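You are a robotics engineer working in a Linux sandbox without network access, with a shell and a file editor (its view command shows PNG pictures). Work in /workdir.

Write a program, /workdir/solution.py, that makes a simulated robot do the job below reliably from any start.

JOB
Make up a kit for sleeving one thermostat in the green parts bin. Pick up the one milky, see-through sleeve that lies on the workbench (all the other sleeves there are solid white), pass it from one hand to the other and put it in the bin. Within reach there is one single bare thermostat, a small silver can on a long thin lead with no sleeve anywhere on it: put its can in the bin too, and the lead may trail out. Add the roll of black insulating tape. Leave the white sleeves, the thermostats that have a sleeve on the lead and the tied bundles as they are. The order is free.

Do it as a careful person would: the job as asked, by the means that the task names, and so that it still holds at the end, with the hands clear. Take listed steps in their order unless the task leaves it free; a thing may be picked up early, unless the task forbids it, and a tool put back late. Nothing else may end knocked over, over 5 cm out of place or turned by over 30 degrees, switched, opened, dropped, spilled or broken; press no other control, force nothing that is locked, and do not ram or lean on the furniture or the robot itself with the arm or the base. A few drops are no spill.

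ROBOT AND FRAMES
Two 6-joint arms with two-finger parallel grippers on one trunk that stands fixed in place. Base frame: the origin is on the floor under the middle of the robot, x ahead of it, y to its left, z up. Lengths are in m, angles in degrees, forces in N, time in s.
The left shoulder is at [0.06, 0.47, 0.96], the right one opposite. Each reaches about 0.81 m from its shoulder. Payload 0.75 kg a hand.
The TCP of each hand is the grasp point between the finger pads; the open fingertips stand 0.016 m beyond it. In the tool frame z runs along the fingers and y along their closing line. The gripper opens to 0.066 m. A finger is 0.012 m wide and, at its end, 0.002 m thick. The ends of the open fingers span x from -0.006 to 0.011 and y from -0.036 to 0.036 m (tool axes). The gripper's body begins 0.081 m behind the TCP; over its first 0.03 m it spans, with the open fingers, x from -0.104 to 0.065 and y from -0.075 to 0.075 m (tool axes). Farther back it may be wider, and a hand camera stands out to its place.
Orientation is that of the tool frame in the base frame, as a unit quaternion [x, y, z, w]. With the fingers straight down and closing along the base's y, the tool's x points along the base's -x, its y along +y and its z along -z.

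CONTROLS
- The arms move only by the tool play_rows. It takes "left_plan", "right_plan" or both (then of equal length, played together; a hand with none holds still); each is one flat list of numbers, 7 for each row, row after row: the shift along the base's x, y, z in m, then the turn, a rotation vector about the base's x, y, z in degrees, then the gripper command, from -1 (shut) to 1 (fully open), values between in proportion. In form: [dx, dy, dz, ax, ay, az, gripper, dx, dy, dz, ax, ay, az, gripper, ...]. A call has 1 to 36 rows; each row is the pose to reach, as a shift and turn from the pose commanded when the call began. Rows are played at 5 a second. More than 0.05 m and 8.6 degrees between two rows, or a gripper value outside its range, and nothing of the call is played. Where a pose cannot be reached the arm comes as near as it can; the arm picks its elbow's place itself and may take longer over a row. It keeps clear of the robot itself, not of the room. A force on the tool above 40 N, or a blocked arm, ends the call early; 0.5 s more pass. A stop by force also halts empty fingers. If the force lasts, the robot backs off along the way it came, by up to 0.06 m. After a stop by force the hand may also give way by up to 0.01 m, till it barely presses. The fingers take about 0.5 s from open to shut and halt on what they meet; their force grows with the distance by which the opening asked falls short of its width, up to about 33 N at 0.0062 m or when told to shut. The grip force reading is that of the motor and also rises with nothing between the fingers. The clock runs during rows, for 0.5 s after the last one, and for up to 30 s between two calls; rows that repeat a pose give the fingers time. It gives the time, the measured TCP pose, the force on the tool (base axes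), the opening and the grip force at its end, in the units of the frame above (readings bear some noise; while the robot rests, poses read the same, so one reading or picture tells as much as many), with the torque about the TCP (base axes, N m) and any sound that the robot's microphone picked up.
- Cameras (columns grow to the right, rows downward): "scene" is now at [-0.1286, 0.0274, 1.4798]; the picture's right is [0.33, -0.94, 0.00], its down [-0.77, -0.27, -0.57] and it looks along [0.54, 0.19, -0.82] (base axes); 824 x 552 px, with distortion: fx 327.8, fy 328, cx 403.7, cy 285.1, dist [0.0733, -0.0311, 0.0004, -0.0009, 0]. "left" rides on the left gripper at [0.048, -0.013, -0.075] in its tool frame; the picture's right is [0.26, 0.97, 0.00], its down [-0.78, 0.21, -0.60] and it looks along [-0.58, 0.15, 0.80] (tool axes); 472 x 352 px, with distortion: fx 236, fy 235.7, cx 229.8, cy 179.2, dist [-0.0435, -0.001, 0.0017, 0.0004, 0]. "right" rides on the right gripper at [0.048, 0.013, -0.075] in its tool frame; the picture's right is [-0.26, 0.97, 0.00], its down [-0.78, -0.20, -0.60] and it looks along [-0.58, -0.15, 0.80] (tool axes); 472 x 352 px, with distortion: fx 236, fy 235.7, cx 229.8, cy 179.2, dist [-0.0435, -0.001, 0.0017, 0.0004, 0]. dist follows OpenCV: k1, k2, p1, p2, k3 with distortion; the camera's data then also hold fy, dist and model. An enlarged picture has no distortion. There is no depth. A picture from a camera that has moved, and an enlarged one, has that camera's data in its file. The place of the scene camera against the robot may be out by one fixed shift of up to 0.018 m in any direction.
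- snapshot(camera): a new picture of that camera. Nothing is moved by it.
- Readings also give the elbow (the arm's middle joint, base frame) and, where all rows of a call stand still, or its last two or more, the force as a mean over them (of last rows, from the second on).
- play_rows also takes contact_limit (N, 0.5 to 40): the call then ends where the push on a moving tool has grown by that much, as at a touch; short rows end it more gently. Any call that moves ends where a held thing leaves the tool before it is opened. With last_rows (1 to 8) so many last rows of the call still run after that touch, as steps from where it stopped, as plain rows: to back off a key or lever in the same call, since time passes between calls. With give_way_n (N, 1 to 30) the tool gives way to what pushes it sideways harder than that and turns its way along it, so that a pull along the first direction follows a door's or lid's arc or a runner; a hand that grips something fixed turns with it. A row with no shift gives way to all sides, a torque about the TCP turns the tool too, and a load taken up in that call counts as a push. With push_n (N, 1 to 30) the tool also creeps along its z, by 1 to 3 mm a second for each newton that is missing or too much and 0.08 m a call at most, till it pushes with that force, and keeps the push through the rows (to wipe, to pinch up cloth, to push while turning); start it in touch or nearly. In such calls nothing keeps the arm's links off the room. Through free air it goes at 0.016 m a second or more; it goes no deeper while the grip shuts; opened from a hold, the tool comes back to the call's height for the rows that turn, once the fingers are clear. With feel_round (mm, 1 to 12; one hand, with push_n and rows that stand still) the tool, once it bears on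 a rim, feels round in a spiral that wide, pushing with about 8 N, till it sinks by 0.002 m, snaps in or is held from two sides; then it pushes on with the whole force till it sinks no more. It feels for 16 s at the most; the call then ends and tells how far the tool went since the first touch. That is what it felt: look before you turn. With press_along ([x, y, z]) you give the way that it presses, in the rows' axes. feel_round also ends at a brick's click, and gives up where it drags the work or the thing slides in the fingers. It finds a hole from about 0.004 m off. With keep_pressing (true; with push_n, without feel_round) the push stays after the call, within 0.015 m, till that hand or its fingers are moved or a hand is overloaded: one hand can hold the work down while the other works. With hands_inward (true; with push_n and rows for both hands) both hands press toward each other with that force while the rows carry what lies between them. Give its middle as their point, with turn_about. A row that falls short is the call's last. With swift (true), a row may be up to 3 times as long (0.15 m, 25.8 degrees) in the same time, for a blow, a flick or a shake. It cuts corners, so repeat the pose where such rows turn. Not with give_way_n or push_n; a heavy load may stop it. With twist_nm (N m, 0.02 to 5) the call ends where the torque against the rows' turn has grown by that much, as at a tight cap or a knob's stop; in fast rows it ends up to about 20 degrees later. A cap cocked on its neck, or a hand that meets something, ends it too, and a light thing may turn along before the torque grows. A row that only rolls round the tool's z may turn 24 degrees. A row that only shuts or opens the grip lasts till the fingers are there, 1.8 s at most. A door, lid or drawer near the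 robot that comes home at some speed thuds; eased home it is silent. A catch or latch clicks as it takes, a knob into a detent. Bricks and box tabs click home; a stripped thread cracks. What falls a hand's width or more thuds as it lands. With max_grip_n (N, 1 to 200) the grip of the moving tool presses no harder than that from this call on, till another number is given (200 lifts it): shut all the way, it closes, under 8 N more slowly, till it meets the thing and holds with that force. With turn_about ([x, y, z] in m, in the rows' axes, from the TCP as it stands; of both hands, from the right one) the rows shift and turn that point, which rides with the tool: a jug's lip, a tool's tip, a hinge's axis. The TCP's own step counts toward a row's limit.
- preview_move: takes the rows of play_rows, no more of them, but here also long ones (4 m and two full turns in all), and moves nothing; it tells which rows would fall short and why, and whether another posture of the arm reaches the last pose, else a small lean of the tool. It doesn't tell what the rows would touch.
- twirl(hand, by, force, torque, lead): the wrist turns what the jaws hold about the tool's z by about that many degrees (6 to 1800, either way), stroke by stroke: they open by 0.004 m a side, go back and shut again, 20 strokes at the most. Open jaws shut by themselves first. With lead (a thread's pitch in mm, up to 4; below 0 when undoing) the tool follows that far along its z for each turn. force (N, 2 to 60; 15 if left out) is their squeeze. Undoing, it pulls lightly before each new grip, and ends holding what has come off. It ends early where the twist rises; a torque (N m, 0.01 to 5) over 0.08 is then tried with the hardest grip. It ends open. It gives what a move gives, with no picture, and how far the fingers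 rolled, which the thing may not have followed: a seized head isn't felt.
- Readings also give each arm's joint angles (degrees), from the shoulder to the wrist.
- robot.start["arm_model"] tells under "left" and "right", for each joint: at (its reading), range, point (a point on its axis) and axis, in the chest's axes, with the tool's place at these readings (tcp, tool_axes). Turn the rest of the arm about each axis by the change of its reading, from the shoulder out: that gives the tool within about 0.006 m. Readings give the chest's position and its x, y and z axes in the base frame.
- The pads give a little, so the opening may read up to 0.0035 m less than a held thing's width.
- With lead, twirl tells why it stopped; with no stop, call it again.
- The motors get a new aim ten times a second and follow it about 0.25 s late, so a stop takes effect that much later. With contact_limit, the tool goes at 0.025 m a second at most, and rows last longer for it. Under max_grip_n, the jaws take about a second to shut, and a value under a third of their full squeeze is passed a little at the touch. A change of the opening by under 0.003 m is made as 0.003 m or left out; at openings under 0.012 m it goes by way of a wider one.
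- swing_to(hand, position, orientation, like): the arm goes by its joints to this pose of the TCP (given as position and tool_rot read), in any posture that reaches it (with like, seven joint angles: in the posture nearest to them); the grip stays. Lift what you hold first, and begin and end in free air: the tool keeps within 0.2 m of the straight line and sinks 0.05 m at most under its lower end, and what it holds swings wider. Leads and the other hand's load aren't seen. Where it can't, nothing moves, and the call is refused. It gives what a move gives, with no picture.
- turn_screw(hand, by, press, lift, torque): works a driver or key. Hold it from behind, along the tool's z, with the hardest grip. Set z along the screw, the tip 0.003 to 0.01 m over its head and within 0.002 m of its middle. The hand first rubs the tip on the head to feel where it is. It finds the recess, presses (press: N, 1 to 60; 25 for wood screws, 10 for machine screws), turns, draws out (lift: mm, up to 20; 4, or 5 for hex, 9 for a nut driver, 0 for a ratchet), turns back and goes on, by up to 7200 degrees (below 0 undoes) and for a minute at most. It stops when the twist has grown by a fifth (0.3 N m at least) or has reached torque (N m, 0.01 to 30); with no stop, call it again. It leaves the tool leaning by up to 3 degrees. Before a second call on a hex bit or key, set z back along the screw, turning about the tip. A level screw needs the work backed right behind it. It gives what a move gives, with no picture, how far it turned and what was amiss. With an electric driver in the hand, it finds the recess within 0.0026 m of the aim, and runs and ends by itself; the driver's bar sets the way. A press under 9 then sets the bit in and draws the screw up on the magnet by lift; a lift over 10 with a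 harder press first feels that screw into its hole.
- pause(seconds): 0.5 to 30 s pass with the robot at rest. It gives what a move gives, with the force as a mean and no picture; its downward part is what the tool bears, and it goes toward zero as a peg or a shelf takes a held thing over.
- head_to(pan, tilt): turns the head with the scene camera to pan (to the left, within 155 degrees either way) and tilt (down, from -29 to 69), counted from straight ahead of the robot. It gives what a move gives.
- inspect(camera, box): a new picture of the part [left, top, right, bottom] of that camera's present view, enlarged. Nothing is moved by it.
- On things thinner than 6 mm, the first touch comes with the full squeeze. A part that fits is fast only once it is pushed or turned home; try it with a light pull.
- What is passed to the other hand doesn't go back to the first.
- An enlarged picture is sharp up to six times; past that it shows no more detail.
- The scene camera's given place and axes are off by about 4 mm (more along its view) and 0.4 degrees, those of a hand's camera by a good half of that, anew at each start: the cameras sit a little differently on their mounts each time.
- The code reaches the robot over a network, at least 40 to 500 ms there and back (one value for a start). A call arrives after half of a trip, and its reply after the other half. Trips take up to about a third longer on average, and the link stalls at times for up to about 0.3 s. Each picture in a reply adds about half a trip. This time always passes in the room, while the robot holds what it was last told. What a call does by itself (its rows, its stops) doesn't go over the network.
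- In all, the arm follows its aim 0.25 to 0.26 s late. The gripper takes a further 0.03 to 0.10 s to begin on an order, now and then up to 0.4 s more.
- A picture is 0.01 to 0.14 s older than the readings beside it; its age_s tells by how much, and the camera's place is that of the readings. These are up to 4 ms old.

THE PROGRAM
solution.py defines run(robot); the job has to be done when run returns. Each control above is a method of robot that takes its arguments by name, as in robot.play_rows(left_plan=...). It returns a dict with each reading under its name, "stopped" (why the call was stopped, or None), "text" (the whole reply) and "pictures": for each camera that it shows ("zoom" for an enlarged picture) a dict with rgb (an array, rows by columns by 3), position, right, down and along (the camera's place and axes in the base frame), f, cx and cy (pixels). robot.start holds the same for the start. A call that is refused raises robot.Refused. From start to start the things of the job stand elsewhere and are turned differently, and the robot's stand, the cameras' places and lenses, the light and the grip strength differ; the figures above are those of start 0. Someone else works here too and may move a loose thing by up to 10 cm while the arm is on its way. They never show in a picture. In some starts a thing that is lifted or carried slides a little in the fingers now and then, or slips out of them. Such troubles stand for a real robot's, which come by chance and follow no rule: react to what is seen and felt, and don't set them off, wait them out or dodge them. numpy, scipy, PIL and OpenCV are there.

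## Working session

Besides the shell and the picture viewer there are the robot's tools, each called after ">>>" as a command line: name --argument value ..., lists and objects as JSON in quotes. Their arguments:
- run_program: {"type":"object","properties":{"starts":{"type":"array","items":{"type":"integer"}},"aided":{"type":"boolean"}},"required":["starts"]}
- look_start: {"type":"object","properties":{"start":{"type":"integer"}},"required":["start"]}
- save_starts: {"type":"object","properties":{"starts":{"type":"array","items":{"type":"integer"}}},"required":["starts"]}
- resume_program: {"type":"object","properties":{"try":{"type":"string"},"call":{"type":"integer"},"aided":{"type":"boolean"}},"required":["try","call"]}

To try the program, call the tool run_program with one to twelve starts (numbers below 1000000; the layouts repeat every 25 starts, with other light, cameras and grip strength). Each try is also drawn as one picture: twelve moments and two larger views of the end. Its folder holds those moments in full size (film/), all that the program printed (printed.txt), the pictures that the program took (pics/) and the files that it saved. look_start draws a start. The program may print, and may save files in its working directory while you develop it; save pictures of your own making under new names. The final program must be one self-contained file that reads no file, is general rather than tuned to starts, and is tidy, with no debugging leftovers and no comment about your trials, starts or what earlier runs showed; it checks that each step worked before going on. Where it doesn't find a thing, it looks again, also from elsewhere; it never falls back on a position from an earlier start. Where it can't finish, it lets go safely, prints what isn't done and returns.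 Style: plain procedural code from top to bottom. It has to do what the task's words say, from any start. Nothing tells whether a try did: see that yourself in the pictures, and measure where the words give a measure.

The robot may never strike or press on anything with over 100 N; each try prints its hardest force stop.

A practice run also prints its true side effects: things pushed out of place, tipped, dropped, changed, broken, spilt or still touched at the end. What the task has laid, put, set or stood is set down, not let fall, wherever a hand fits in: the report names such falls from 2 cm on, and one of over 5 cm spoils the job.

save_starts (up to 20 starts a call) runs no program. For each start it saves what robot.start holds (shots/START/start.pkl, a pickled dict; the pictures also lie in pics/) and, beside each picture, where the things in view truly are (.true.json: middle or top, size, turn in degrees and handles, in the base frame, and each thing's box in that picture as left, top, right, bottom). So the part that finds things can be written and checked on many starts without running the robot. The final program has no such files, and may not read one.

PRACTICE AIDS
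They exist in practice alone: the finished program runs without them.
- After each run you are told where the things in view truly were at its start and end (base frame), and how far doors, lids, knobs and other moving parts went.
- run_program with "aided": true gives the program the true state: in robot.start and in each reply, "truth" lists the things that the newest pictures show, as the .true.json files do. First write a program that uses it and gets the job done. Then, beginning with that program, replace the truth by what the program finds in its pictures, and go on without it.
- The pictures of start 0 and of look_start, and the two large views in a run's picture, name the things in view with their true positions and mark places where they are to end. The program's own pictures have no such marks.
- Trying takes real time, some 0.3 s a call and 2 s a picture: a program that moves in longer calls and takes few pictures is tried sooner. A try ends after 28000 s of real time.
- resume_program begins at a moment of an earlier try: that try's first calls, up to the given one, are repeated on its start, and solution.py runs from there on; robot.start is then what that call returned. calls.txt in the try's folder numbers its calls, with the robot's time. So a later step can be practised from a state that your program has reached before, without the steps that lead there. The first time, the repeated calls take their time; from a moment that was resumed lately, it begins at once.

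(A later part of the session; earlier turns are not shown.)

>>> run_program --starts '[5,7,11,14,4,8]'

```text
start 5: the program ran to its end; ended at 372 s after 131 calls; force stops 1, the hardest at 40 N; side effects: none; picture: runs/018_start5/film.png
truly, at the start (base frame, m): milky sleeve middle [0.574, 0.14, 0.782], turned -90.0 degrees; green parts bin middle [0.63, -0.02, 0.842], turned -90.0 degrees; thermostat middle [0.667, 0.164, 0.789], turned -104.0 degrees; insulating tape middle [0.497, 0.131, 0.789], turned 24.0 degrees; half-fitted sleeve middle [0.432, 0.313, 0.782], turned 84.0 degrees; lead wire middle [0.44, 0.303, 0.782]; sleeved thermostat middle [0.488, 0.227, 0.789], turned -102.0 degrees; sleeved thermostat middle [0.513, 0.286, 0.789], turned -76.0 degrees; sleeved thermostat middle [0.501, 0.33, 0.789], turned -90.0 degrees; sleeved thermostat middle [0.522, 0.243, 0.789], turned -82.0 degrees; sleeved thermostat middle [0.539, 0.272, 0.789], turned -130.0 degrees; half-sleeved thermostat middle [0.452, 0.071, 0.789], turned 4.0 degrees; fitted sleeve middle [0.541, 0.225, 0.785], turned 5.0 degrees; fitted sleeve middle [0.554, 0.322, 0.785], turned -13.0 degrees; fitted sleeve middle [0.567, 0.29, 0.785], turned 0.0 degrees; fitted sleeve middle [0.576, 0.253, 0.785], turned 12.0 degrees
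truly, at the end (base frame, m): milky sleeve middle [0.567, -0.02, 0.799], turned 67.0 degrees; green parts bin middle [0.631, -0.02, 0.842], turned -90.0 degrees; thermostat middle [0.551, -0.013, 0.788], turned -129.0 degrees; insulating tape middle [0.602, -0.002, 0.793], turned -18.0 degrees; wide sleeve bundle middle [0.479, -0.328, 0.809], turned -90.0 degrees; half-fitted sleeve middle [0.432, 0.313, 0.782], turned 84.0 degrees; lead wire middle [0.44, 0.303, 0.782]; sleeved thermostat middle [0.501, 0.33, 0.789], turned -90.0 degrees; sleeved thermostat middle [0.513, 0.286, 0.789], turned -76.0 degrees
tape True True 135 | STOPPED stopped in row 3 (right hand): the force on the tool passed its limit at 40 N (the readings are from after the stop); the commanded pose is now the measured one 137.5
eeve True True 253 | stat False False 299 | stat True True 364 |

start 7: the program ran to its end; ended at 295 s after 116 calls; force stops 0; side effects: none; picture: runs/018_start7/film.png
truly, at the start (base frame, m): milky sleeve middle [0.524, 0.19, 0.782], turned -90.0 degrees; green parts bin middle [0.58, 0.03, 0.842], turned -90.0 degrees; thermostat middle [0.617, 0.214, 0.789], turned -104.0 degrees; insulating tape middle [0.462, 0.189, 0.789], turned 153.0 degrees; half-sleeved thermostat middle [0.402, 0.121, 0.789], turned 4.0 degrees; sleeved thermostat middle [0.438, 0.277, 0.789], turned -102.0 degrees; lead wire middle [0.39, 0.353, 0.782]; half-fitted sleeve middle [0.382, 0.363, 0.782], turned 84.0 degrees; sleeved thermostat middle [0.463, 0.336, 0.789], turned -76.0 degrees; sleeved thermostat middle [0.472, 0.293, 0.789], turned -82.0 degrees; sleeved thermostat middle [0.451, 0.38, 0.789], turned -90.0 degrees; sleeved thermostat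 middle [0.489, 0.322, 0.789], turned -130.0 degrees; fitted sleeve middle [0.491, 0.275, 0.785], turned 5.0 degrees; wide sleeve bundle middle [0.428, -0.278, 0.809], turned -90.0 degrees; fitted sleeve middle [0.504, 0.372, 0.785], turned -13.0 degrees; fitted sleeve middle [0.517, 0.34, 0.785], turned 0.0 degrees
truly, at the end (base frame, m): milky sleeve middle [0.526, 0.053, 0.79], turned 58.0 degrees; green parts bin middle [0.58, 0.03, 0.842], turned -90.0 degrees; thermostat middle [0.498, 0.058, 0.794], turned -125.0 degrees; insulating tape middle [0.541, 0.002, 0.793], turned 94.0 degrees; half-fitted sleeve middle [0.382, 0.363, 0.782], turned 84.0 degrees; lead wire middle [0.39, 0.353, 0.782]; sleeved thermostat middle [0.451, 0.38, 0.789], turned -90.0 degrees; wide sleeve bundle middle [0.428, -0.278, 0.809], turned -90.0 degrees; sleeved thermostat middle [0.463, 0.336, 0.789], turned -76.0 degrees; sleeved thermostat middle [0.438, 0.277, 0.789], turned -102.0 degrees; fitted sleeve middle [0.504, 0.372, 0.785], turned -13.0 degrees; sleeve middle [0.518, 0.439, 0.782], turned -157.0 degrees; sleeved thermostat middle [0.489, 0.322, 0.789], turned -130.0 degrees; sleeved thermostat middle [0.472, 0.293, 0.789], turned -82.0 degrees; sleeve middle [0.524, 0.512, 0.782], turned 132.0 degrees; sleeve middle [0.52, 0.533, 0.782], turned -44.0 degrees
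tape True True 116 | eeve True True 227 | stat True True 288 |

start 11: the program ran to its end; ended at 476 s after 227 calls; force stops 0; side effects: none; picture: runs/018_start11/film.png
truly, at the start (base frame, m): milky sleeve middle [0.524, 0.04, 0.782], turned -90.0 degrees; green parts bin middle [0.58, -0.12, 0.842], turned -90.0 degrees; thermostat middle [0.617, 0.064, 0.789], turned -104.0 degrees; insulating tape middle [0.466, 0.048, 0.789], turned -96.0 degrees; lead wire middle [0.39, 0.203, 0.782]; half-fitted sleeve middle [0.382, 0.213, 0.782], turned 84.0 degrees; half-sleeved thermostat middle [0.402, -0.029, 0.789], turned 4.0 degrees; sleeved thermostat middle [0.438, 0.127, 0.789], turned -102.0 degrees; sleeved thermostat middle [0.472, 0.143, 0.789], turned -82.0 degrees; sleeved thermostat middle [0.463, 0.186, 0.789], turned -76.0 degrees; sleeved thermostat middle [0.451, 0.23, 0.789], turned -90.0 degrees; fitted sleeve middle [0.491, 0.125, 0.785], turned 5.0 degrees; sleeved thermostat middle [0.489, 0.172, 0.789], turned -130.0 degrees; fitted sleeve middle [0.526, 0.153, 0.785], turned 12.0 degrees; wide sleeve bundle middle [0.428, -0.428, 0.809], turned -90.0 degrees; fitted sleeve middle [0.517, 0.19, 0.785], turned 0.0 degrees
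truly, at the end (base frame, m): milky sleeve middle [0.524, -0.115, 0.79], turned 81.0 degrees; green parts bin middle [0.58, -0.12, 0.842], turned -90.0 degrees; thermostat middle [0.408, -0.142, 0.784], turned -79.0 degrees; insulating tape middle [0.575, -0.1, 0.793], turned -99.0 degrees; wide sleeve bundle middle [0.428, -0.428, 0.809], turned -90.0 degrees; sleeve middle [0.52, 0.383, 0.782], turned -44.0 degrees; half-fitted sleeve middle [0.382, 0.213, 0.782], turned 84.0 degrees; sleeve middle [0.523, 0.362, 0.782], turned 132.0 degrees; lead wire middle [0.39, 0.203, 0.782]; sleeve middle [0.547, 0.418, 0.782], turned 168.0 degrees; sleeved thermostat middle [0.451, 0.23, 0.789], turned -90.0 degrees; sleeve middle [0.547, 0.382, 0.784], turned -40.0 degrees; sleeve middle [0.56, 0.504, 0.782], turned -28.0 degrees
tape True True 119 | eeve False False 293 | eeve True True 360 | stat False False 406 | stat True True 471 |

start 14: the program ran to its end; ended at 326 s after 139 calls; force stops 0; side effects: none; picture: runs/018_start14/film.png
truly, at the start (base frame, m): milky sleeve middle [0.524, 0.09, 0.782], turned -90.0 degrees; green parts bin middle [0.58, -0.07, 0.842], turned -90.0 degrees; thermostat middle [0.617, 0.114, 0.789], turned -104.0 degrees; insulating tape middle [0.467, 0.084, 0.789], turned -108.0 degrees; half-sleeved thermostat middle [0.402, 0.021, 0.789], turned 4.0 degrees; sleeved thermostat middle [0.438, 0.177, 0.789], turned -102.0 degrees; lead wire middle [0.39, 0.253, 0.782]; half-fitted sleeve middle [0.382, 0.263, 0.782], turned 84.0 degrees; sleeved thermostat middle [0.472, 0.193, 0.789], turned -82.0 degrees; sleeved thermostat middle [0.463, 0.236, 0.789], turned -76.0 degrees; fitted sleeve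 middle [0.491, 0.175, 0.785], turned 5.0 degrees; sleeved thermostat middle [0.451, 0.28, 0.789], turned -90.0 degrees; sleeved thermostat middle [0.489, 0.222, 0.789], turned -130.0 degrees; wide sleeve bundle middle [0.429, -0.378, 0.809], turned -90.0 degrees; fitted sleeve middle [0.526, 0.203, 0.785], turned 12.0 degrees; fitted sleeve middle [0.537, 0.198, 0.788], turned -19.0 degrees
truly, at the end (base frame, m): milky sleeve middle [0.532, -0.069, 0.786], turned 96.0 degrees; green parts bin middle [0.58, -0.07, 0.842], turned -90.0 degrees; thermostat middle [0.502, -0.019, 0.788], turned -129.0 degrees; insulating tape middle [0.592, -0.062, 0.793], turned -131.0 degrees; wide sleeve bundle middle [0.429, -0.378, 0.809], turned -90.0 degrees; half-fitted sleeve middle [0.382, 0.263, 0.782], turned 84.0 degrees; lead wire middle [0.39, 0.253, 0.782]; sleeved thermostat middle [0.451, 0.28, 0.789], turned -90.0 degrees; sleeve middle [0.52, 0.433, 0.782], turned -44.0 degrees; sleeve middle [0.523, 0.412, 0.782], turned 132.0 degrees; sleeve middle [0.518, 0.339, 0.782], turned -157.0 degrees; sleeve middle [0.547, 0.432, 0.784], turned -40.0 degrees; sleeve middle [0.547, 0.468, 0.782], turned 168.0 degrees; sleeved thermostat middle [0.463, 0.236, 0.789], turned -76.0 degrees; sleeve middle [0.556, 0.432, 0.782], turned -45.0 degrees; fitted sleeve middle [0.504, 0.272, 0.785], turned -13.0 degrees
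tape True True 105 | eeve True True 209 | stat False False 252 | stat True True 315 |

start 4: the program ran to its end; ended at 321 s after 134 calls; force stops 0; side effects: none; picture: runs/018_start4/film.png
truly, at the start (base frame, m): milky sleeve middle [0.524, 0.14, 0.782], turned -90.0 degrees; green parts bin middle [0.58, -0.02, 0.842], turned -90.0 degrees; thermostat middle [0.617, 0.164, 0.789], turned -104.0 degrees; insulating tape middle [0.458, 0.139, 0.789], turned -5.0 degrees; half-sleeved thermostat middle [0.402, 0.071, 0.789], turned 4.0 degrees; sleeved thermostat middle [0.438, 0.227, 0.789], turned -102.0 degrees; lead wire middle [0.39, 0.303, 0.782]; half-fitted sleeve middle [0.382, 0.313, 0.782], turned 84.0 degrees; sleeved thermostat middle [0.472, 0.243, 0.789], turned -82.0 degrees; sleeved thermostat middle [0.463, 0.286, 0.789], turned -76.0 degrees; fitted sleeve middle [0.491, 0.225, 0.785], turned 5.0 degrees; sleeved thermostat middle [0.489, 0.272, 0.789], turned -130.0 degrees; sleeved thermostat middle [0.451, 0.33, 0.789], turned -90.0 degrees; wide sleeve bundle middle [0.429, -0.328, 0.809], turned -90.0 degrees; fitted sleeve middle [0.526, 0.253, 0.785], turned 12.0 degrees; fitted sleeve middle [0.537, 0.248, 0.788], turned -19.0 degrees
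truly, at the end (base frame, m): milky sleeve middle [0.545, -0.005, 0.786], turned 117.0 degrees; green parts bin middle [0.58, -0.02, 0.842], turned -90.0 degrees; thermostat middle [0.523, -0.038, 0.798], turned -106.0 degrees; insulating tape middle [0.524, -0.033, 0.793], turned -46.0 degrees; wide sleeve bundle middle [0.429, -0.328, 0.809], turned -90.0 degrees; half-fitted sleeve middle [0.382, 0.313, 0.782], turned 84.0 degrees; lead wire middle [0.39, 0.303, 0.782]; sleeved thermostat middle [0.451, 0.33, 0.789], turned -90.0 degrees; sleeved thermostat middle [0.463, 0.286, 0.789], turned -76.0 degrees; sleeve middle [0.52, 0.483, 0.782], turned -44.0 degrees; sleeve middle [0.523, 0.462, 0.782], turned 132.0 degrees; sleeve middle [0.518, 0.389, 0.782], turned -157.0 degrees; fitted sleeve middle [0.504, 0.322, 0.785], turned -13.0 degrees; sleeved thermostat middle [0.438, 0.227, 0.789], turned -102.0 degrees; sleeved thermostat middle [0.489, 0.272, 0.789], turned -130.0 degrees; sleeve middle [0.547, 0.482, 0.784], turned -40.0 degrees
tape True True 112 | eeve True True 220 | stat False False 259 | stat True True 314 |

start 8: the program ran to its end; ended at 330 s after 132 calls; force stops 0; side effects: none; picture: runs/018_start8/film.png
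truly, at the start (base frame, m): milky sleeve middle [0.524, 0.14, 0.782], turned -90.0 degrees; green parts bin middle [0.58, -0.02, 0.842], turned -90.0 degrees; thermostat middle [0.617, 0.164, 0.789], turned -104.0 degrees; insulating tape middle [0.448, 0.141, 0.789], turned 40.0 degrees; half-sleeved thermostat middle [0.402, 0.071, 0.789], turned 4.0 degrees; sleeved thermostat middle [0.438, 0.227, 0.789], turned -102.0 degrees; lead wire middle [0.39, 0.303, 0.782]; half-fitted sleeve middle [0.382, 0.313, 0.782], turned 84.0 degrees; sleeved thermostat middle [0.472, 0.243, 0.789], turned -82.0 degrees; sleeved thermostat middle [0.463, 0.286, 0.789], turned -76.0 degrees; sleeved thermostat middle [0.451, 0.33, 0.789], turned -90.0 degrees; sleeved thermostat middle [0.489, 0.272, 0.789], turned -130.0 degrees; fitted sleeve middle [0.491, 0.225, 0.785], turned 5.0 degrees; fitted sleeve middle [0.526, 0.253, 0.785], turned 12.0 degrees; fitted sleeve middle [0.517, 0.29, 0.785], turned 0.0 degrees; fitted sleeve middle [0.504, 0.322, 0.785], turned -13.0 degrees
truly, at the end (base frame, m): milky sleeve middle [0.571, 0.006, 0.786], turned 141.0 degrees; green parts bin middle [0.58, -0.02, 0.842], turned -90.0 degrees; thermostat middle [0.5, -0.038, 0.788], turned -131.0 degrees; insulating tape middle [0.552, -0.03, 0.793], turned -1.0 degrees; wide sleeve bundle middle [0.428, -0.328, 0.809], turned -90.0 degrees; half-fitted sleeve middle [0.382, 0.313, 0.782], turned 84.0 degrees; lead wire middle [0.39, 0.303, 0.782]; sleeved thermostat middle [0.451, 0.33, 0.789], turned -90.0 degrees; sleeved thermostat middle [0.463, 0.286, 0.789], turned -76.0 degrees; sleeve middle [0.52, 0.483, 0.782], turned -44.0 degrees; sleeve middle [0.524, 0.462,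 0.782], turned 132.0 degrees; sleeve middle [0.518, 0.389, 0.782], turned -157.0 degrees; fitted sleeve middle [0.504, 0.322, 0.785], turned -13.0 degrees; sleeved thermostat middle [0.438, 0.227, 0.789], turned -102.0 degrees; sleeve middle [0.547, 0.482, 0.784], turned -40.0 degrees; sleeved thermostat middle [0.489, 0.272, 0.789], turned -130.0 degrees
tape True True 121 | eeve True True 228 | stat False False 268 | stat True True 323 |
```

```bash
cd /workdir && r=runs/018_start11; sed -n '/===== milky sleeve 0/,$p' $r/notes.txt | grep -v "^travel\|^   ->\|ahead" | cut -c1-165 | awk '/^move/ && !/F [2-9][0-9]/ {next} {print}'; ls $r | grep look | tr '\n' ' '
```

```text
===== milky sleeve 0 119
sleeve? [0.538 0.051 0.782] 1 [-0.011 -0.203] [0. 0.]
grasp left [  0 -12   0] 0.003208 0 0
grip left 126.1 0.02 0.0195 0 None
move left 133.2 [2.5 0.6 0.3] [-0.105 -0.639 -0.201] 0.0195 False F 25
look left True [ 2.4  1.5 -1.1] [ 0.11  -0.34  -0.127] [1.3 1.  1. ] 533/562 29/29
sleeve evidence 14 0.6429 0 [0. 0.]
look left True [ 0.467  0.105 -0.025] [-0.021  0.063 -0.163] [1.2 0.9 1.4] 220/220 22/22
sleeve evidence 13 0.8068 0 [0. 0.]
move left 138.5 [ 2.8 -1.3  7.7] [-0.195 -0.321  0.28 ] 0.0192 True F 30
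grip left 140.3 0 0.0035 27.6 None
pass -1 0.008856 [  -0.    -0.3   22.1  -29.5  -49.5 -142.6]
pass 1 0.02978 [  2.9  51.7  53.5   7.  -67.2  -6.6]
look left True [ 1.9  0.4 -5.3] [ 0.338 -0.343  0.852] [1.5 2.5 1.3] 32/77 165/165
grip right 155.4 0.04 0.0398 0 None
look right True [0.3 1.1 0.6] [ 0.332 -0.021  0.42 ] [0.5 2.3 1.6] 133/228 29/29
grip right 173.5 0 0.0018 28.1 None
grip left 175 0.04 0.0405 0 None
move left 177.5 [-0.4  0.9 -1.1] [0.223 0.186 0.541] 0.0405 False F 25
placing right 0.01625 [-67.5  25.9  48.2   1.8   5.8  99.3] low -7 mean 23
move right 197.1 [-0.3 -0.1 -1.6] [-0.81   0.435  0.029] 0.0014 False F 36
look right False [0.456 0.923 0.8  ] [ 0.202 -0.398  0.274] [2.7 2.6 2.3] 22/124 35/35
placing right 0.01595 [-67.5  25.9  48.2   1.8   5.8  99.3] low -7 mean 23
move right 224.6 [ 0.6  0.4 -1.1] [-0.306  0.141  0.191] 0.0014 False F 36
look right False [0.8 1.  0.9] [ 0.278 -0.441  0.181] [3.2 3.  2.7] 12/151 46/46
placing right 0.01595 [-67.5  25.9  48.2   1.8   5.8  99.3] low -7 mean 23
move right 253.9 [ 0.2  0.5 -1.4] [-0.566  0.365  0.194] 0.0014 False F 24
look right False [2.  0.4 1.1] [ 0.19  -0.736  0.01 ] [3.4 3.6 3.2] 20/135 37/37
grip right 279.2 0.0164 0.0163 0.1 None
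chart -> 24 [ 0.591 -0.11   0.78 ] 0.2052 0.00282
sleeve? [0.456 0.025 0.782] 0.7561 [ 0.029 -0.127] [0. 0.]
===== milky sleeve 1 293.3
sleeve? [0.456 0.025 0.782] 0.7561 [ 0.029 -0.127] [0. 0.]
grasp right [  1 -44  -6] 0.01687 0 0
grip right 298.1 0.02 0.0203 0.1 None
look right True [-3.4 -1.6 -2.2] [-0.086  0.374  0.291] [1.  1.4 1.7] 208/213 153/153
sleeve evidence 36 1 0 [0. 0.]
move right 309.8 [ 1.3 -0.4  0. ] [-0.039  0.622 -0.089] 0.0203 False F 27
look right True [ 0.378 -0.865  0.02 ] [ 0.124 -0.199  0.26 ] [1.2 0.9 1.6] 150/160 51/51
sleeve evidence 33 0.9492 0.0303 [0. 0.]
move right 312.8 [-3.1  3.5  5.8] [0.102 0.133 0.151] 0.0206 True F 31
grip right 314.6 0 0.0035 27.7 None
placing right 0.01686 [ -63.9  -29.9   27.5    2.9  -17.5 -102.3] low -4 mean 19
move right 327.5 [-0.561 -0.153  0.655] [ 0.552 -0.566  0.009] 0.0035 False F 32
look right True [ 3.1  0.3 -0.3] [-0.2 -1.7  0.8] [2.9 1.8 2.4] 60/106 214/214
move right 332.5 [ 0.277 -0.104  0.374] [ 0.462 -0.184  0.084] 0.0035 False F 33
grip right 334.8 0.0155 0.0155 0.1 None
move right 338.6 [ 0.8 -0.4 -2.2] [-0.201  0.233 -0.203] 0.0155 False F 34
chart -> 30 [ 0.591 -0.11   0.78 ] 0.2278 0.00282
grip right 349.3 0.066 0.0659 0 None
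peep 9.579e-05 [-39.8  -0.1 288.4  16.5  -3.1 184.4]
move right 360.1 [0.801 0.977 0.288] [ 0.3   -0.359  0.399] 0.0659 False F 33
look right True [-1.2  3.8 -0. ] [ 0.265  0.867 -0.39 ] [2.5 0.6 0.8] 344/571 211/211
area 3366 True
===== bare thermostat 0 360.1
grasp left [  0 -24  -6] 1.08 0.1739 0
grasp left [  0 -36   0] 0.007979 0 0
drawing [-0.184  0.006  0.   ] 0.04093 0 [-0.084  0.175  0.009]
grip left 371.7 0.05 0.0506 0 None
move left 379.2 [ 0.6 -1.   1.2] [-0.179  0.627 -0.018] 0.0506 False F 21
look left True [-2.7 -3.2 -0.8] [-0.213  0.59   0.162] [2.  1.6 0.6] 643/676 89/89
can seen 0.6136 [1. 1. 0.]
move left 381.4 [ 0.2 -1.  -0.8] [-0.273  0.132 -0.367] 0.0506 False F 24
look left True [-0.729 -0.81   0.038] [0.096 0.224 0.132] [2.2 1.5 0.5] 395/411 64/64
can seen 0.6702 [0. 1. 0.]
move left 384.4 [-0.748  0.615  0.791] [0.012 0.117 0.298] 0.0506 True F 29
grip left 386.2 0 0.029 27.8 None
grip left 396 0.044 0.0438 0.1 None
chart -> 36 [ 0.591 -0.11   0.78 ] 0.2115 0.00282
===== bare thermostat 1 405.5
grasp left [ 0 -8  0] 0.00174 0 0
grip left 410 0.024 0.0238 0 None
move left 417.3 [0.5 0.3 2.1] [-0.158  0.139  0.246] 0.0238 False F 24
look left True [-0.9  1.   2. ] [ 0.716 -0.683 -0.203] [1.2 1.1 1.4] 618/725 125/125
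lead evidence 20 [0.8 0.9 0.9 1.  0.9 0.9 1.  0.9 0.9 0.9 0.9 1.  0.9 1.  0.9 0.9 0.9 0.8 0.9 0.8]
look left True [-0.21  -0.035  0.485] [-0.007  0.056  0.232] [1.2 1.  1.5] 363/426 107/107
lead evidence 20 [1.  1.  1.  1.  1.  1.  1.  1.  1.  1.  1.  1.  1.  1.  0.8 0.8 0.9 0.9 1.  1. ]
move left 422.6 [-1.3  1.   1.1] [ 0.265  0.258 -0.031] 0.0238 True F 20
grip left 424.4 0 0 26.1 None
move left 427.2 [-0.   1.6 -5.3] [0.467 0.644 0.257] 0 False F 31
can seen 0.06656 [ 4. -4.  6.]
placing left 0.02562 [-84.7  -6.7  82.2  37.6 -34.6 -85.1] low 13 mean 21
look left True [-0.8  1.6 -2.7] [0.555 0.68  0.074] [1.5 2.4 1.7] 15/98 158/158
grip left 443.3 0.012 0.012 0 None
move left 446.6 [-0.9  1.6 -6.5] [0.415 0.058 0.476] 0.012 False F 31
grip right 464.5 0.066 0.0659 0 None
peep 0.0002093 [-40.1   0.2 293.6   0.3  16.9 -76. ]
move right 470.6 [ 0.  -0.9  1.7] [ 0.644 -0.12  -0.098] 0.0659 False F 21
look right True [-0.9 -3.1 -0.1] [-0.539  0.167 -0.441] [2.7 1.3 2. ] 0/185 191/191
area 3875 True
look01_chart.jpg look02.jpg look03.jpg look04.jpg look05.jpg look06.jpg look07.jpg look08.jpg look09_at_grasp.jpg look10.jpg look11_in_bin.jpg look12_chart.jpg look13.jpg look14_floor.jpg look15.jpg look16.jpg look17_at_grasp.jpg look18.jpg look19.jpg look20_pass.jpg look21.jpg look22.jpg look23.jpg look24_chart.jpg look25.jpg look26.jpg look27_at_grasp.jpg look28.jpg look29_in_bin.jpg look30_chart.jpg look31.jpg look32_floor.jpg look33.jpg look34.jpg look35_at_grasp.jpg look36_chart.jpg look37.jpg look38.jpg look39_at_grasp.jpg look40.jpg look41_in_bin.jpg look42.jpg look43_floor.jpg 
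```

```bash
cd /workdir && ls && wc -l src/*.py && cat src/a_head.py src/e_arm.py src/z_run.py
```

```text
build.py
dev
pics
runs
shots
solution.py
src
start0
view
  135 src/a_head.py
  216 src/b_pics.py
  123 src/c_match.py
  233 src/d_find.py
  133 src/e_arm.py
  300 src/f_plan.py
  294 src/g_steps.py
   69 src/z_run.py
 1503 total
"""Make up a sleeving kit in the green parts bin: milky sleeve, bare thermostat, tape.

The head camera gives a map of the bench. Each hand camera is matched to that map,
which tells where the fingers truly are. Things are taken so that they hang below
the fingertips, because the gripper's body is too wide to go deep into the bin.
"""
import cv2
import numpy as np
from scipy.optimize import differential_evolution, least_squares
from scipy.spatial import ConvexHull, cKDTree
from scipy.spatial.transform import Rotation

# The room and the parts (m).
BENCH, BENCH_EDGE = 0.78, 0.345
BIN_LENGTH, BIN_WIDTH, BIN_HEIGHT, BIN_FRONT, BIN_FLOOR = 0.235, 0.15, 0.125, 0.066, 0.004
TAPE_OUTER, TAPE_CORE, TAPE_INNER, TAPE_HEIGHT = 0.031, 0.019, 0.016, 0.019
SLEEVE_LENGTH, SLEEVE_RADIUS, SLEEVE_BOW = 0.099, 0.0025, 0.006
CAN_SIZE = np.array([0.009, 0.03, 0.018])
# The lead is pinched this far from the can, where it still stands this high off the bench.
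LEAD_PINCH, LEAD_HEIGHT = 0.066, 0.012
# A can that hangs on it: how its weight bends the lead, and the room that it needs.
CAN_DROOP, CAN_SWING = 1.1, np.array([0.018, 0.018, 0.008])

# The map: a top view whose first cell is its far left corner.
CELL = 0.001
MAP_CORNER = np.array([1.0, 0.55])
MAP_SHAPE = (700, 900)

# The robot.
SIDE = {"left": -1, "right": 1}
SHOULDER = {"left": np.array([0.06, 0.47, 0.96]), "right": np.array([0.06, -0.47, 0.96])}
UPPER_ARM, FOREARM, HAND = np.array([0.06, 0.0, 0.3]), 0.3, 0.1998
TIP = 0.016
FULL_OPENING = 0.066
DOWN = np.diag([-1.0, 1.0, -1.0])
WRIST_TO_TOOL = np.array([[0.0, 0, 1], [0, 1, 0], [-1, 0, 0]])
UP = np.array([0.0, 0.0, 1.0])
WRIST_REACH = 0.592
JOINTS_LOW = np.array([-170, -95, 8, -100, 20, -165])
JOINTS_HIGH = np.array([170, 65, 170, 100, 120, 165])
RIGHT_CAMERA, RIGHT_CLEAR_SIGHT = np.array([0.048, 0.013, -0.075]), np.array([-0.28, -0.075, 0.957])
PARKED = {"left": np.array([0.25, 0.46, 1.1]), "right": np.array([0.25, -0.44, 1.1])}

# Where to look from: the head's pan and tilt, the middles of its enlarged pictures, and for
# each hand some places (from the bin's middle) with the tool's leans and spin.
HEAD_POSES = [(6, 45), (30, 52), (-18, 38)]
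TILE_MIDDLES = [(0.46, 0.27), (0.46, -0.08), (0.74, 0.3), (0.74, -0.09)]
LOOKOUTS = {"left": [([-0.18, 0.18, 0.22], (5, 0, 0)), ([-0.14, 0.14, 0.2], (15, -10, -50)),
                     ([-0.06, 0.22, 0.2], (20, -10, 0)), ([-0.1, 0.24, 0.2], (10, -10, -120))],
            "right": [([-0.22, -0.1, 0.27], (12, 12, 30)), ([-0.16, 0.03, 0.23], (15, 28, 70)),
                      ([-0.17, -0.05, 0.22], (5, 15, 130))]}
MOST_TRIES = 9

# Finger openings (m): to go round each thing, and by how much more to let go.
SLEEVE_OPENING, PASS_OPENING, TAPE_OPENING, LEAD_OPENING, RELEASE = 0.02, 0.04, 0.035, 0.024, 0.01
# Shut fingers touch at their tips only: the gap behind them widens by this much for each metre.
FINGER_TAPER = 0.2

# Bounds for poses in the bin: the place in its frame, and the leans ahead and to the left.
PLACINGS = [(-0.1, 0.06), (-0.05, 0.05), (0.01, 0.13), (0, 60), (-35, 35)]
# Planned poses are of use where their cost is under this; a grasp is begun from so far back (m).
FEASIBLE, HOVER = 0.2, 0.08

# How far a hand may be from where it is read: six joint offsets, a shift and a turn.
FIRST_DOUBT = np.array([1, 1, 1, 3, 3, 3, 0.012, 0.012, 0.007, 0.7, 0.7, 0.7])
DOUBT_PER_LOOK = np.array([0.1, 0.1, 0.1, 0.3, 0.3, 0.3, 0.002, 0.002, 0.0015, 0.5, 0.5, 0.5])


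# ---------------------------------------------------------------- geometry

def turn(vector):
    """Rotation matrix (or matrices) of a rotation vector in degrees."""
    return Rotation.from_rotvec(vector, degrees=True).as_matrix()


def turn_vector(matrix):
    return Rotation.from_matrix(matrix).as_rotvec(degrees=True)


def unit(vector):
    return vector / np.maximum(np.linalg.norm(vector, axis=-1, keepdims=True), 1e-12)


def corners(xs, ys, zs):
    return [[x, y, z] for x in xs for y in ys for z in zs]


def nudged(pose, change, pivot=None):
    """A pose (place, axes) shifted by change[:3] and turned by change[3:], about itself or a pivot."""
    rotation, pivot = turn(change[3:]), pose[0] if pivot is None else pivot
    return pivot + change[:3] + rotation @ (pose[0] - pivot), rotation @ pose[1]


def change_between(pose, other):
    return np.concatenate([other[0] - pose[0], turn_vector(other[1] @ pose[1].T)])


def forward(hand, joints):
    """Tool pose for six joint angles."""
    side = SIDE[hand]
    waist, shoulder, elbow, roll, pitch, spin = joints
    axes = turn([0, 0, side * waist]) @ turn([0, shoulder, 0])
    place = SHOULDER[hand] + axes @ UPPER_ARM
    axes = axes @ turn([0, elbow - 90, 0])
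    place = place + FOREARM * axes[:, 0]
    axes = axes @ turn([side * roll, 0, 0]) @ turn([0, pitch, 0]) @ turn([side * spin, 0, 0])
    return place + HAND * axes[:, 0], axes @ WRIST_TO_TOOL


def inverse(hand, place, axes):
    """Elbow-up joint angles for one tool pose or a stack of them."""
    wrist = place - HAND * axes[..., 2] - SHOULDER[hand]
    waist = np.arctan2(wrist[..., 1], wrist[..., 0])
    out, rise = np.hypot(wrist[..., 0], wrist[..., 1]), wrist[..., 2]
    span, upper = np.hypot(out, rise), np.linalg.norm(UPPER_ARM)
    lift = np.arctan2(rise, out) + np.arccos(
        np.clip((upper ** 2 + span ** 2 - FOREARM ** 2) / (2 * upper * span), -1, 1))
    slope = -np.arctan2(rise - upper * np.sin(lift), out - upper * np.cos(lift))
    shoulder = np.pi / 2 - lift - np.arctan2(UPPER_ARM[0], UPPER_ARM[2])
    forearm = Rotation.from_euler("ZY", np.stack([waist, slope], -1)).as_matrix()
    bend = np.swapaxes(forearm, -1, -2) @ axes @ WRIST_TO_TOOL.T
    roll = np.arctan2(bend[..., 1, 0], -bend[..., 2, 0])
    pitch = np.arccos(np.clip(bend[..., 0, 0], -1, 1))
    spin = np.arctan2(bend[..., 0, 1], bend[..., 0, 2])
    side = SIDE[hand]
    return np.degrees(np.stack([side * waist, shoulder, slope + np.pi / 2 - shoulder,
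                                side * roll, pitch, side * spin], -1))


def finger_corners(opening, side):
    inner = opening / 2
    return np.array(corners([-0.004, 0.008], [side * inner, side * (inner + 0.003)], [TIP])
                    + corners([-0.028, 0.028], [side * (inner + 0.002), side * (inner + 0.028)], [-0.048])
                    + corners([-0.021, 0.021], [side * (inner + 0.002), side * (inner + 0.028)], [-0.077]))



# ---------------------------------------------------------------- moving the arms

def read_pose(job, hand):
    reading = job["reading"]
    return np.array(reading[hand + "_position"]), Rotation.from_quat(reading[hand + "_tool_rot"]).as_matrix()


def opening_of(job, hand):
    return job["reading"][hand + "_opening"]


def holds(job, hand):
    """Whether the hand has its load. A lead is too thin to show in the opening."""
    load = job[hand]["load"]
    return load is not None and (load["dangles"] or opening_of(job, hand) > 0.0006)


def true_pose(hand, error, joints):
    """Where on the map the tool is when its joints read so."""
    return nudged(forward(hand, joints + error[:6]), error[6:])


def tool_now(job, hand):
    return true_pose(hand, job[hand]["error"], inverse(hand, *read_pose(job, hand)))


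def joints_for(job, hand, place, axes):
    """The joint readings at which the tool has this pose on the map."""
    error = job[hand]["error"]
    return inverse(hand, place - error[6:9], turn(-error[9:]) @ axes) - error[:6]


def command_for(hand, joints, way):
    """The pose to command so that the soft joints, moving this way, come to rest at these angles."""
    place, axes = forward(hand, joints)
    out = np.linalg.norm((place - HAND * axes[:, 2] - SHOULDER[hand])[:2]) / 0.55
    friction = np.array([0.15, 0.47 + 0.7 * out, 0.4, 0.12, 0.2, 0.17])
    sag = np.array([0, 1.72 * out, 0.28, 0, 0.15 * np.hypot(axes[0, 2], axes[1, 2]), 0])
    return forward(hand, joints + way * friction - sag)


def take_bearings(job, hand):
    """Start the arm's bookkeeping afresh from where it rests."""
    joints = inverse(hand, *read_pose(job, hand))
    job[hand].update(joints=joints, way=np.zeros(6), trim=np.zeros(6), command=command_for(hand, joints, np.zeros(6)))


def track_through(hand, stops, step):
    """Joint angles at small steps (m, and as many times 200 degrees) through these stops."""
    track = []
    for start, end in zip(stops, stops[1:]):
        poses = [forward(hand, joints) for joints in np.linspace(start, end, 9)]
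        longest = max(max(np.linalg.norm(b[0] - a[0]), np.linalg.norm(turn_vector(b[1] @ a[1].T)) / 200)
                      for a, b in zip(poses, poses[1:]))
        track += list(np.linspace(start, end, int(8 * longest / step) + 2)[1:])
    return track


def move(job, routes, step=0.022, touching=False):
    """Take each hand through its list of joint angles and let it settle; False if it was stopped."""
    tracks = {hand: track_through(hand, [job[hand]["joints"], *route], step) for hand, route in routes.items()}
    count = max(len(track) for track in tracks.values()) + 3
    for first in range(0, count, 36):
        plans = {}
        for hand, track in tracks.items():
            arm, rows = job[hand], []
            origin = arm["command"]
            for row in range(first, min(first + 36, count)):
                joints = track[min(row, len(track) - 1)]
                change = joints - arm["joints"]
                arm.update(joints=joints, way=np.where(np.abs(change) > 0.03, np.sign(change), arm["way"]))
                change = change_between(arm["command"], nudged(command_for(hand, joints, arm["way"]), arm["trim"]))
                size = max(1, np.linalg.norm(change[:3]) / 0.045, np.linalg.norm(change[3:]) / 8)
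                arm["command"] = nudged(arm["command"], change / size)
                rows += [*change_between(origin, arm["command"]), arm["grip"]]
            plans[hand + "_plan"] = [float(value) for value in rows]
        job["reading"] = job["robot"].play_rows(**plans)
        if job["reading"]["stopped"]:
            print("STOPPED", job["reading"]["stopped"], job["reading"]["clock"])  # DEV
            for hand in tracks:
                take_bearings(job, hand)
            return False
    for hand in tracks:
        wanted, got = forward(hand, job[hand]["joints"]), read_pose(job, hand)
        note("move", hand, job["reading"]["clock"], (got[0] - wanted[0]) * 1000, turn_vector(got[1] @ wanted[1].T), opening_of(job, hand), touching, "F %.0f" % np.linalg.norm(job["reading"][hand + "_ft_force"]))  # DEV
        if not touching:
            job[hand]["trim"] += 0.6 * change_between(got, wanted)
    return True


def move_to(job, hand, *poses, step=0.022, touching=False):
    return move(job, {hand: [joints_for(job, hand, *pose) for pose in poses]}, step, touching)


def set_grip(job, hand, opening):
    """Open or shut the fingers, and give the opening that they come to."""
    job[hand]["grip"] = float(np.clip(2 * opening / FULL_OPENING - 1, -1, 1))
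    job["reading"] = job["robot"].play_rows(**{hand + "_plan": ([0.0] * 6 + [job[hand]["grip"]]) * 3})
    note("grip", hand, job["reading"]["clock"], opening, opening_of(job, hand), job["reading"][hand + "_grip_force"], job["reading"]["stopped"])  # DEV
    return opening_of(job, hand)


def look(job, hand):
    """Take the hand's picture and correct the hand's place by it. Returns the view, placed on the map."""
    arm = job[hand]
    given = as_view(job["robot"].snapshot(camera=hand)["pictures"][hand])
    read = read_pose(job, hand)
    joints = inverse(hand, *read)

    def placed():
        tool = true_pose(hand, arm["error"], joints)
        rotation = tool[1] @ read[1].T
        view = dict(given, place=tool[0] + rotation @ (given["place"] - read[0]), axes=rotation @ given["axes"])
        return tool, dict(view, usable=clear_of_fingers(view, tool, opening_of(job, hand)))

    tool, view = placed()
    slope = np.column_stack([change_between(tool, true_pose(hand, arm["error"] + step, joints))
                             for step in np.eye(12) * 0.001]) * 1000
    arm["doubt"] = arm["doubt"] + np.diag(DOUBT_PER_LOOK ** 2)
    doubt = slope @ arm["doubt"] @ slope.T
    change, doubt_left, lines, rim = match_to_map(view, tool[0], job["chart"], doubt)
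    matched = ((rim.sum() > 80 or lines.sum() + rim.sum() > max(60, 0.45 * (len(lines) + len(rim))))
               and np.sum(~rim) < 20 + 0.25 * len(rim))
    if matched:
        gain = arm["doubt"] @ slope.T @ np.linalg.inv(doubt)
        arm["error"] = arm["error"] + gain @ change
        arm["error"][6:] += change_between(true_pose(hand, arm["error"], joints), nudged(tool, change))
        arm["doubt"] = arm["doubt"] - gain @ (doubt - doubt_left) @ gain.T
    note("look", hand, matched, change[:3] * 1000, change[3:], np.sqrt(np.diag(doubt_left))[:3] * 1000, f"{lines.sum()}/{len(lines)} {rim.sum()}/{len(rim)}")  # DEV
    keep_view(job, hand, placed())  # DEV
    return dict(placed()[1], matched=matched)


# ---------------------------------------------------------------- the job

# Each thing's finder and fetcher, and how broad (m) it is at least. The thermostat
# comes last, so that no hand has to work beside its trailing lead.
KIT = {"tape": (find_tape, fetch_tape, 0.007),
       "milky sleeve": (find_sleeve, fetch_sleeve, 0.003),
       "bare thermostat": (find_thermostat, fetch_thermostat, 0.006)}


def new_job(robot):
    job = {"robot": robot, "reading": robot.start, "head": None, "overview": None, "chart": None,
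           "contents": [], "passed": False, "done": []}
    for hand in SIDE:
        job[hand] = {"grip": 1.0, "load": None, "rest": None,
                     "error": np.zeros(12), "doubt": np.diag(FIRST_DOUBT ** 2)}
        take_bearings(job, hand)
    return job


def empty_hands(job):
    for hand in SIDE:
        if holds(job, hand):
            lay_down(job, hand)
        job[hand]["load"] = None


def make_up_kit(job):
    """Fetch one thing after the other; each counts once it has left the bench and shows in the bin."""
    if not (survey(job) and calibrate(job, "left") and park(job) and calibrate(job, "right")):
        return
    floor, tries = peep(job), dict.fromkeys(KIT, 0)
    while True:
        waiting = [name for name in KIT if name not in job["done"] and tries[name] < MOST_TRIES]
        if not waiting:
            return
        name = min(waiting, key=lambda name: tries[name] // 3)
        finder, fetch, breadth = KIT[name]
        note("=====", name, tries[name], job["reading"]["clock"])  # DEV
        found = locate(job, finder)
        tries[name] += 1 if found is not None else 3
        fetched = found is not None and fetch(job, found)
        empty_hands(job)
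        survey(job, HEAD_POSES if found is not None else HEAD_POSES[1:])
        if fetched or finder(job["chart"]) is None:
            before, floor = floor, peep(job)
            area = new_area(before, floor, breadth)
            note("area", area * 1e6, fetched)  # DEV
            if area > 0.00006:
                job["done"].append(name)
        print(name[-4:], fetched, name in job["done"], round(job["reading"]["clock"]), end=" | ")  # DEV


def run(robot):
    job = new_job(robot)
    try:
        make_up_kit(job)
    except robot.Refused as refusal:
        print("The robot refused a call:", refusal)
        for hand in SIDE:
            take_bearings(job, hand)
    empty_hands(job)
    park(job)
    for name in KIT:
        if name not in job["done"]:
            print(f"Not done: the {name} isn't known to be in the bin.")
    if not job["passed"]:
        print("Not done: the sleeve wasn't passed from one hand to the other.")
```

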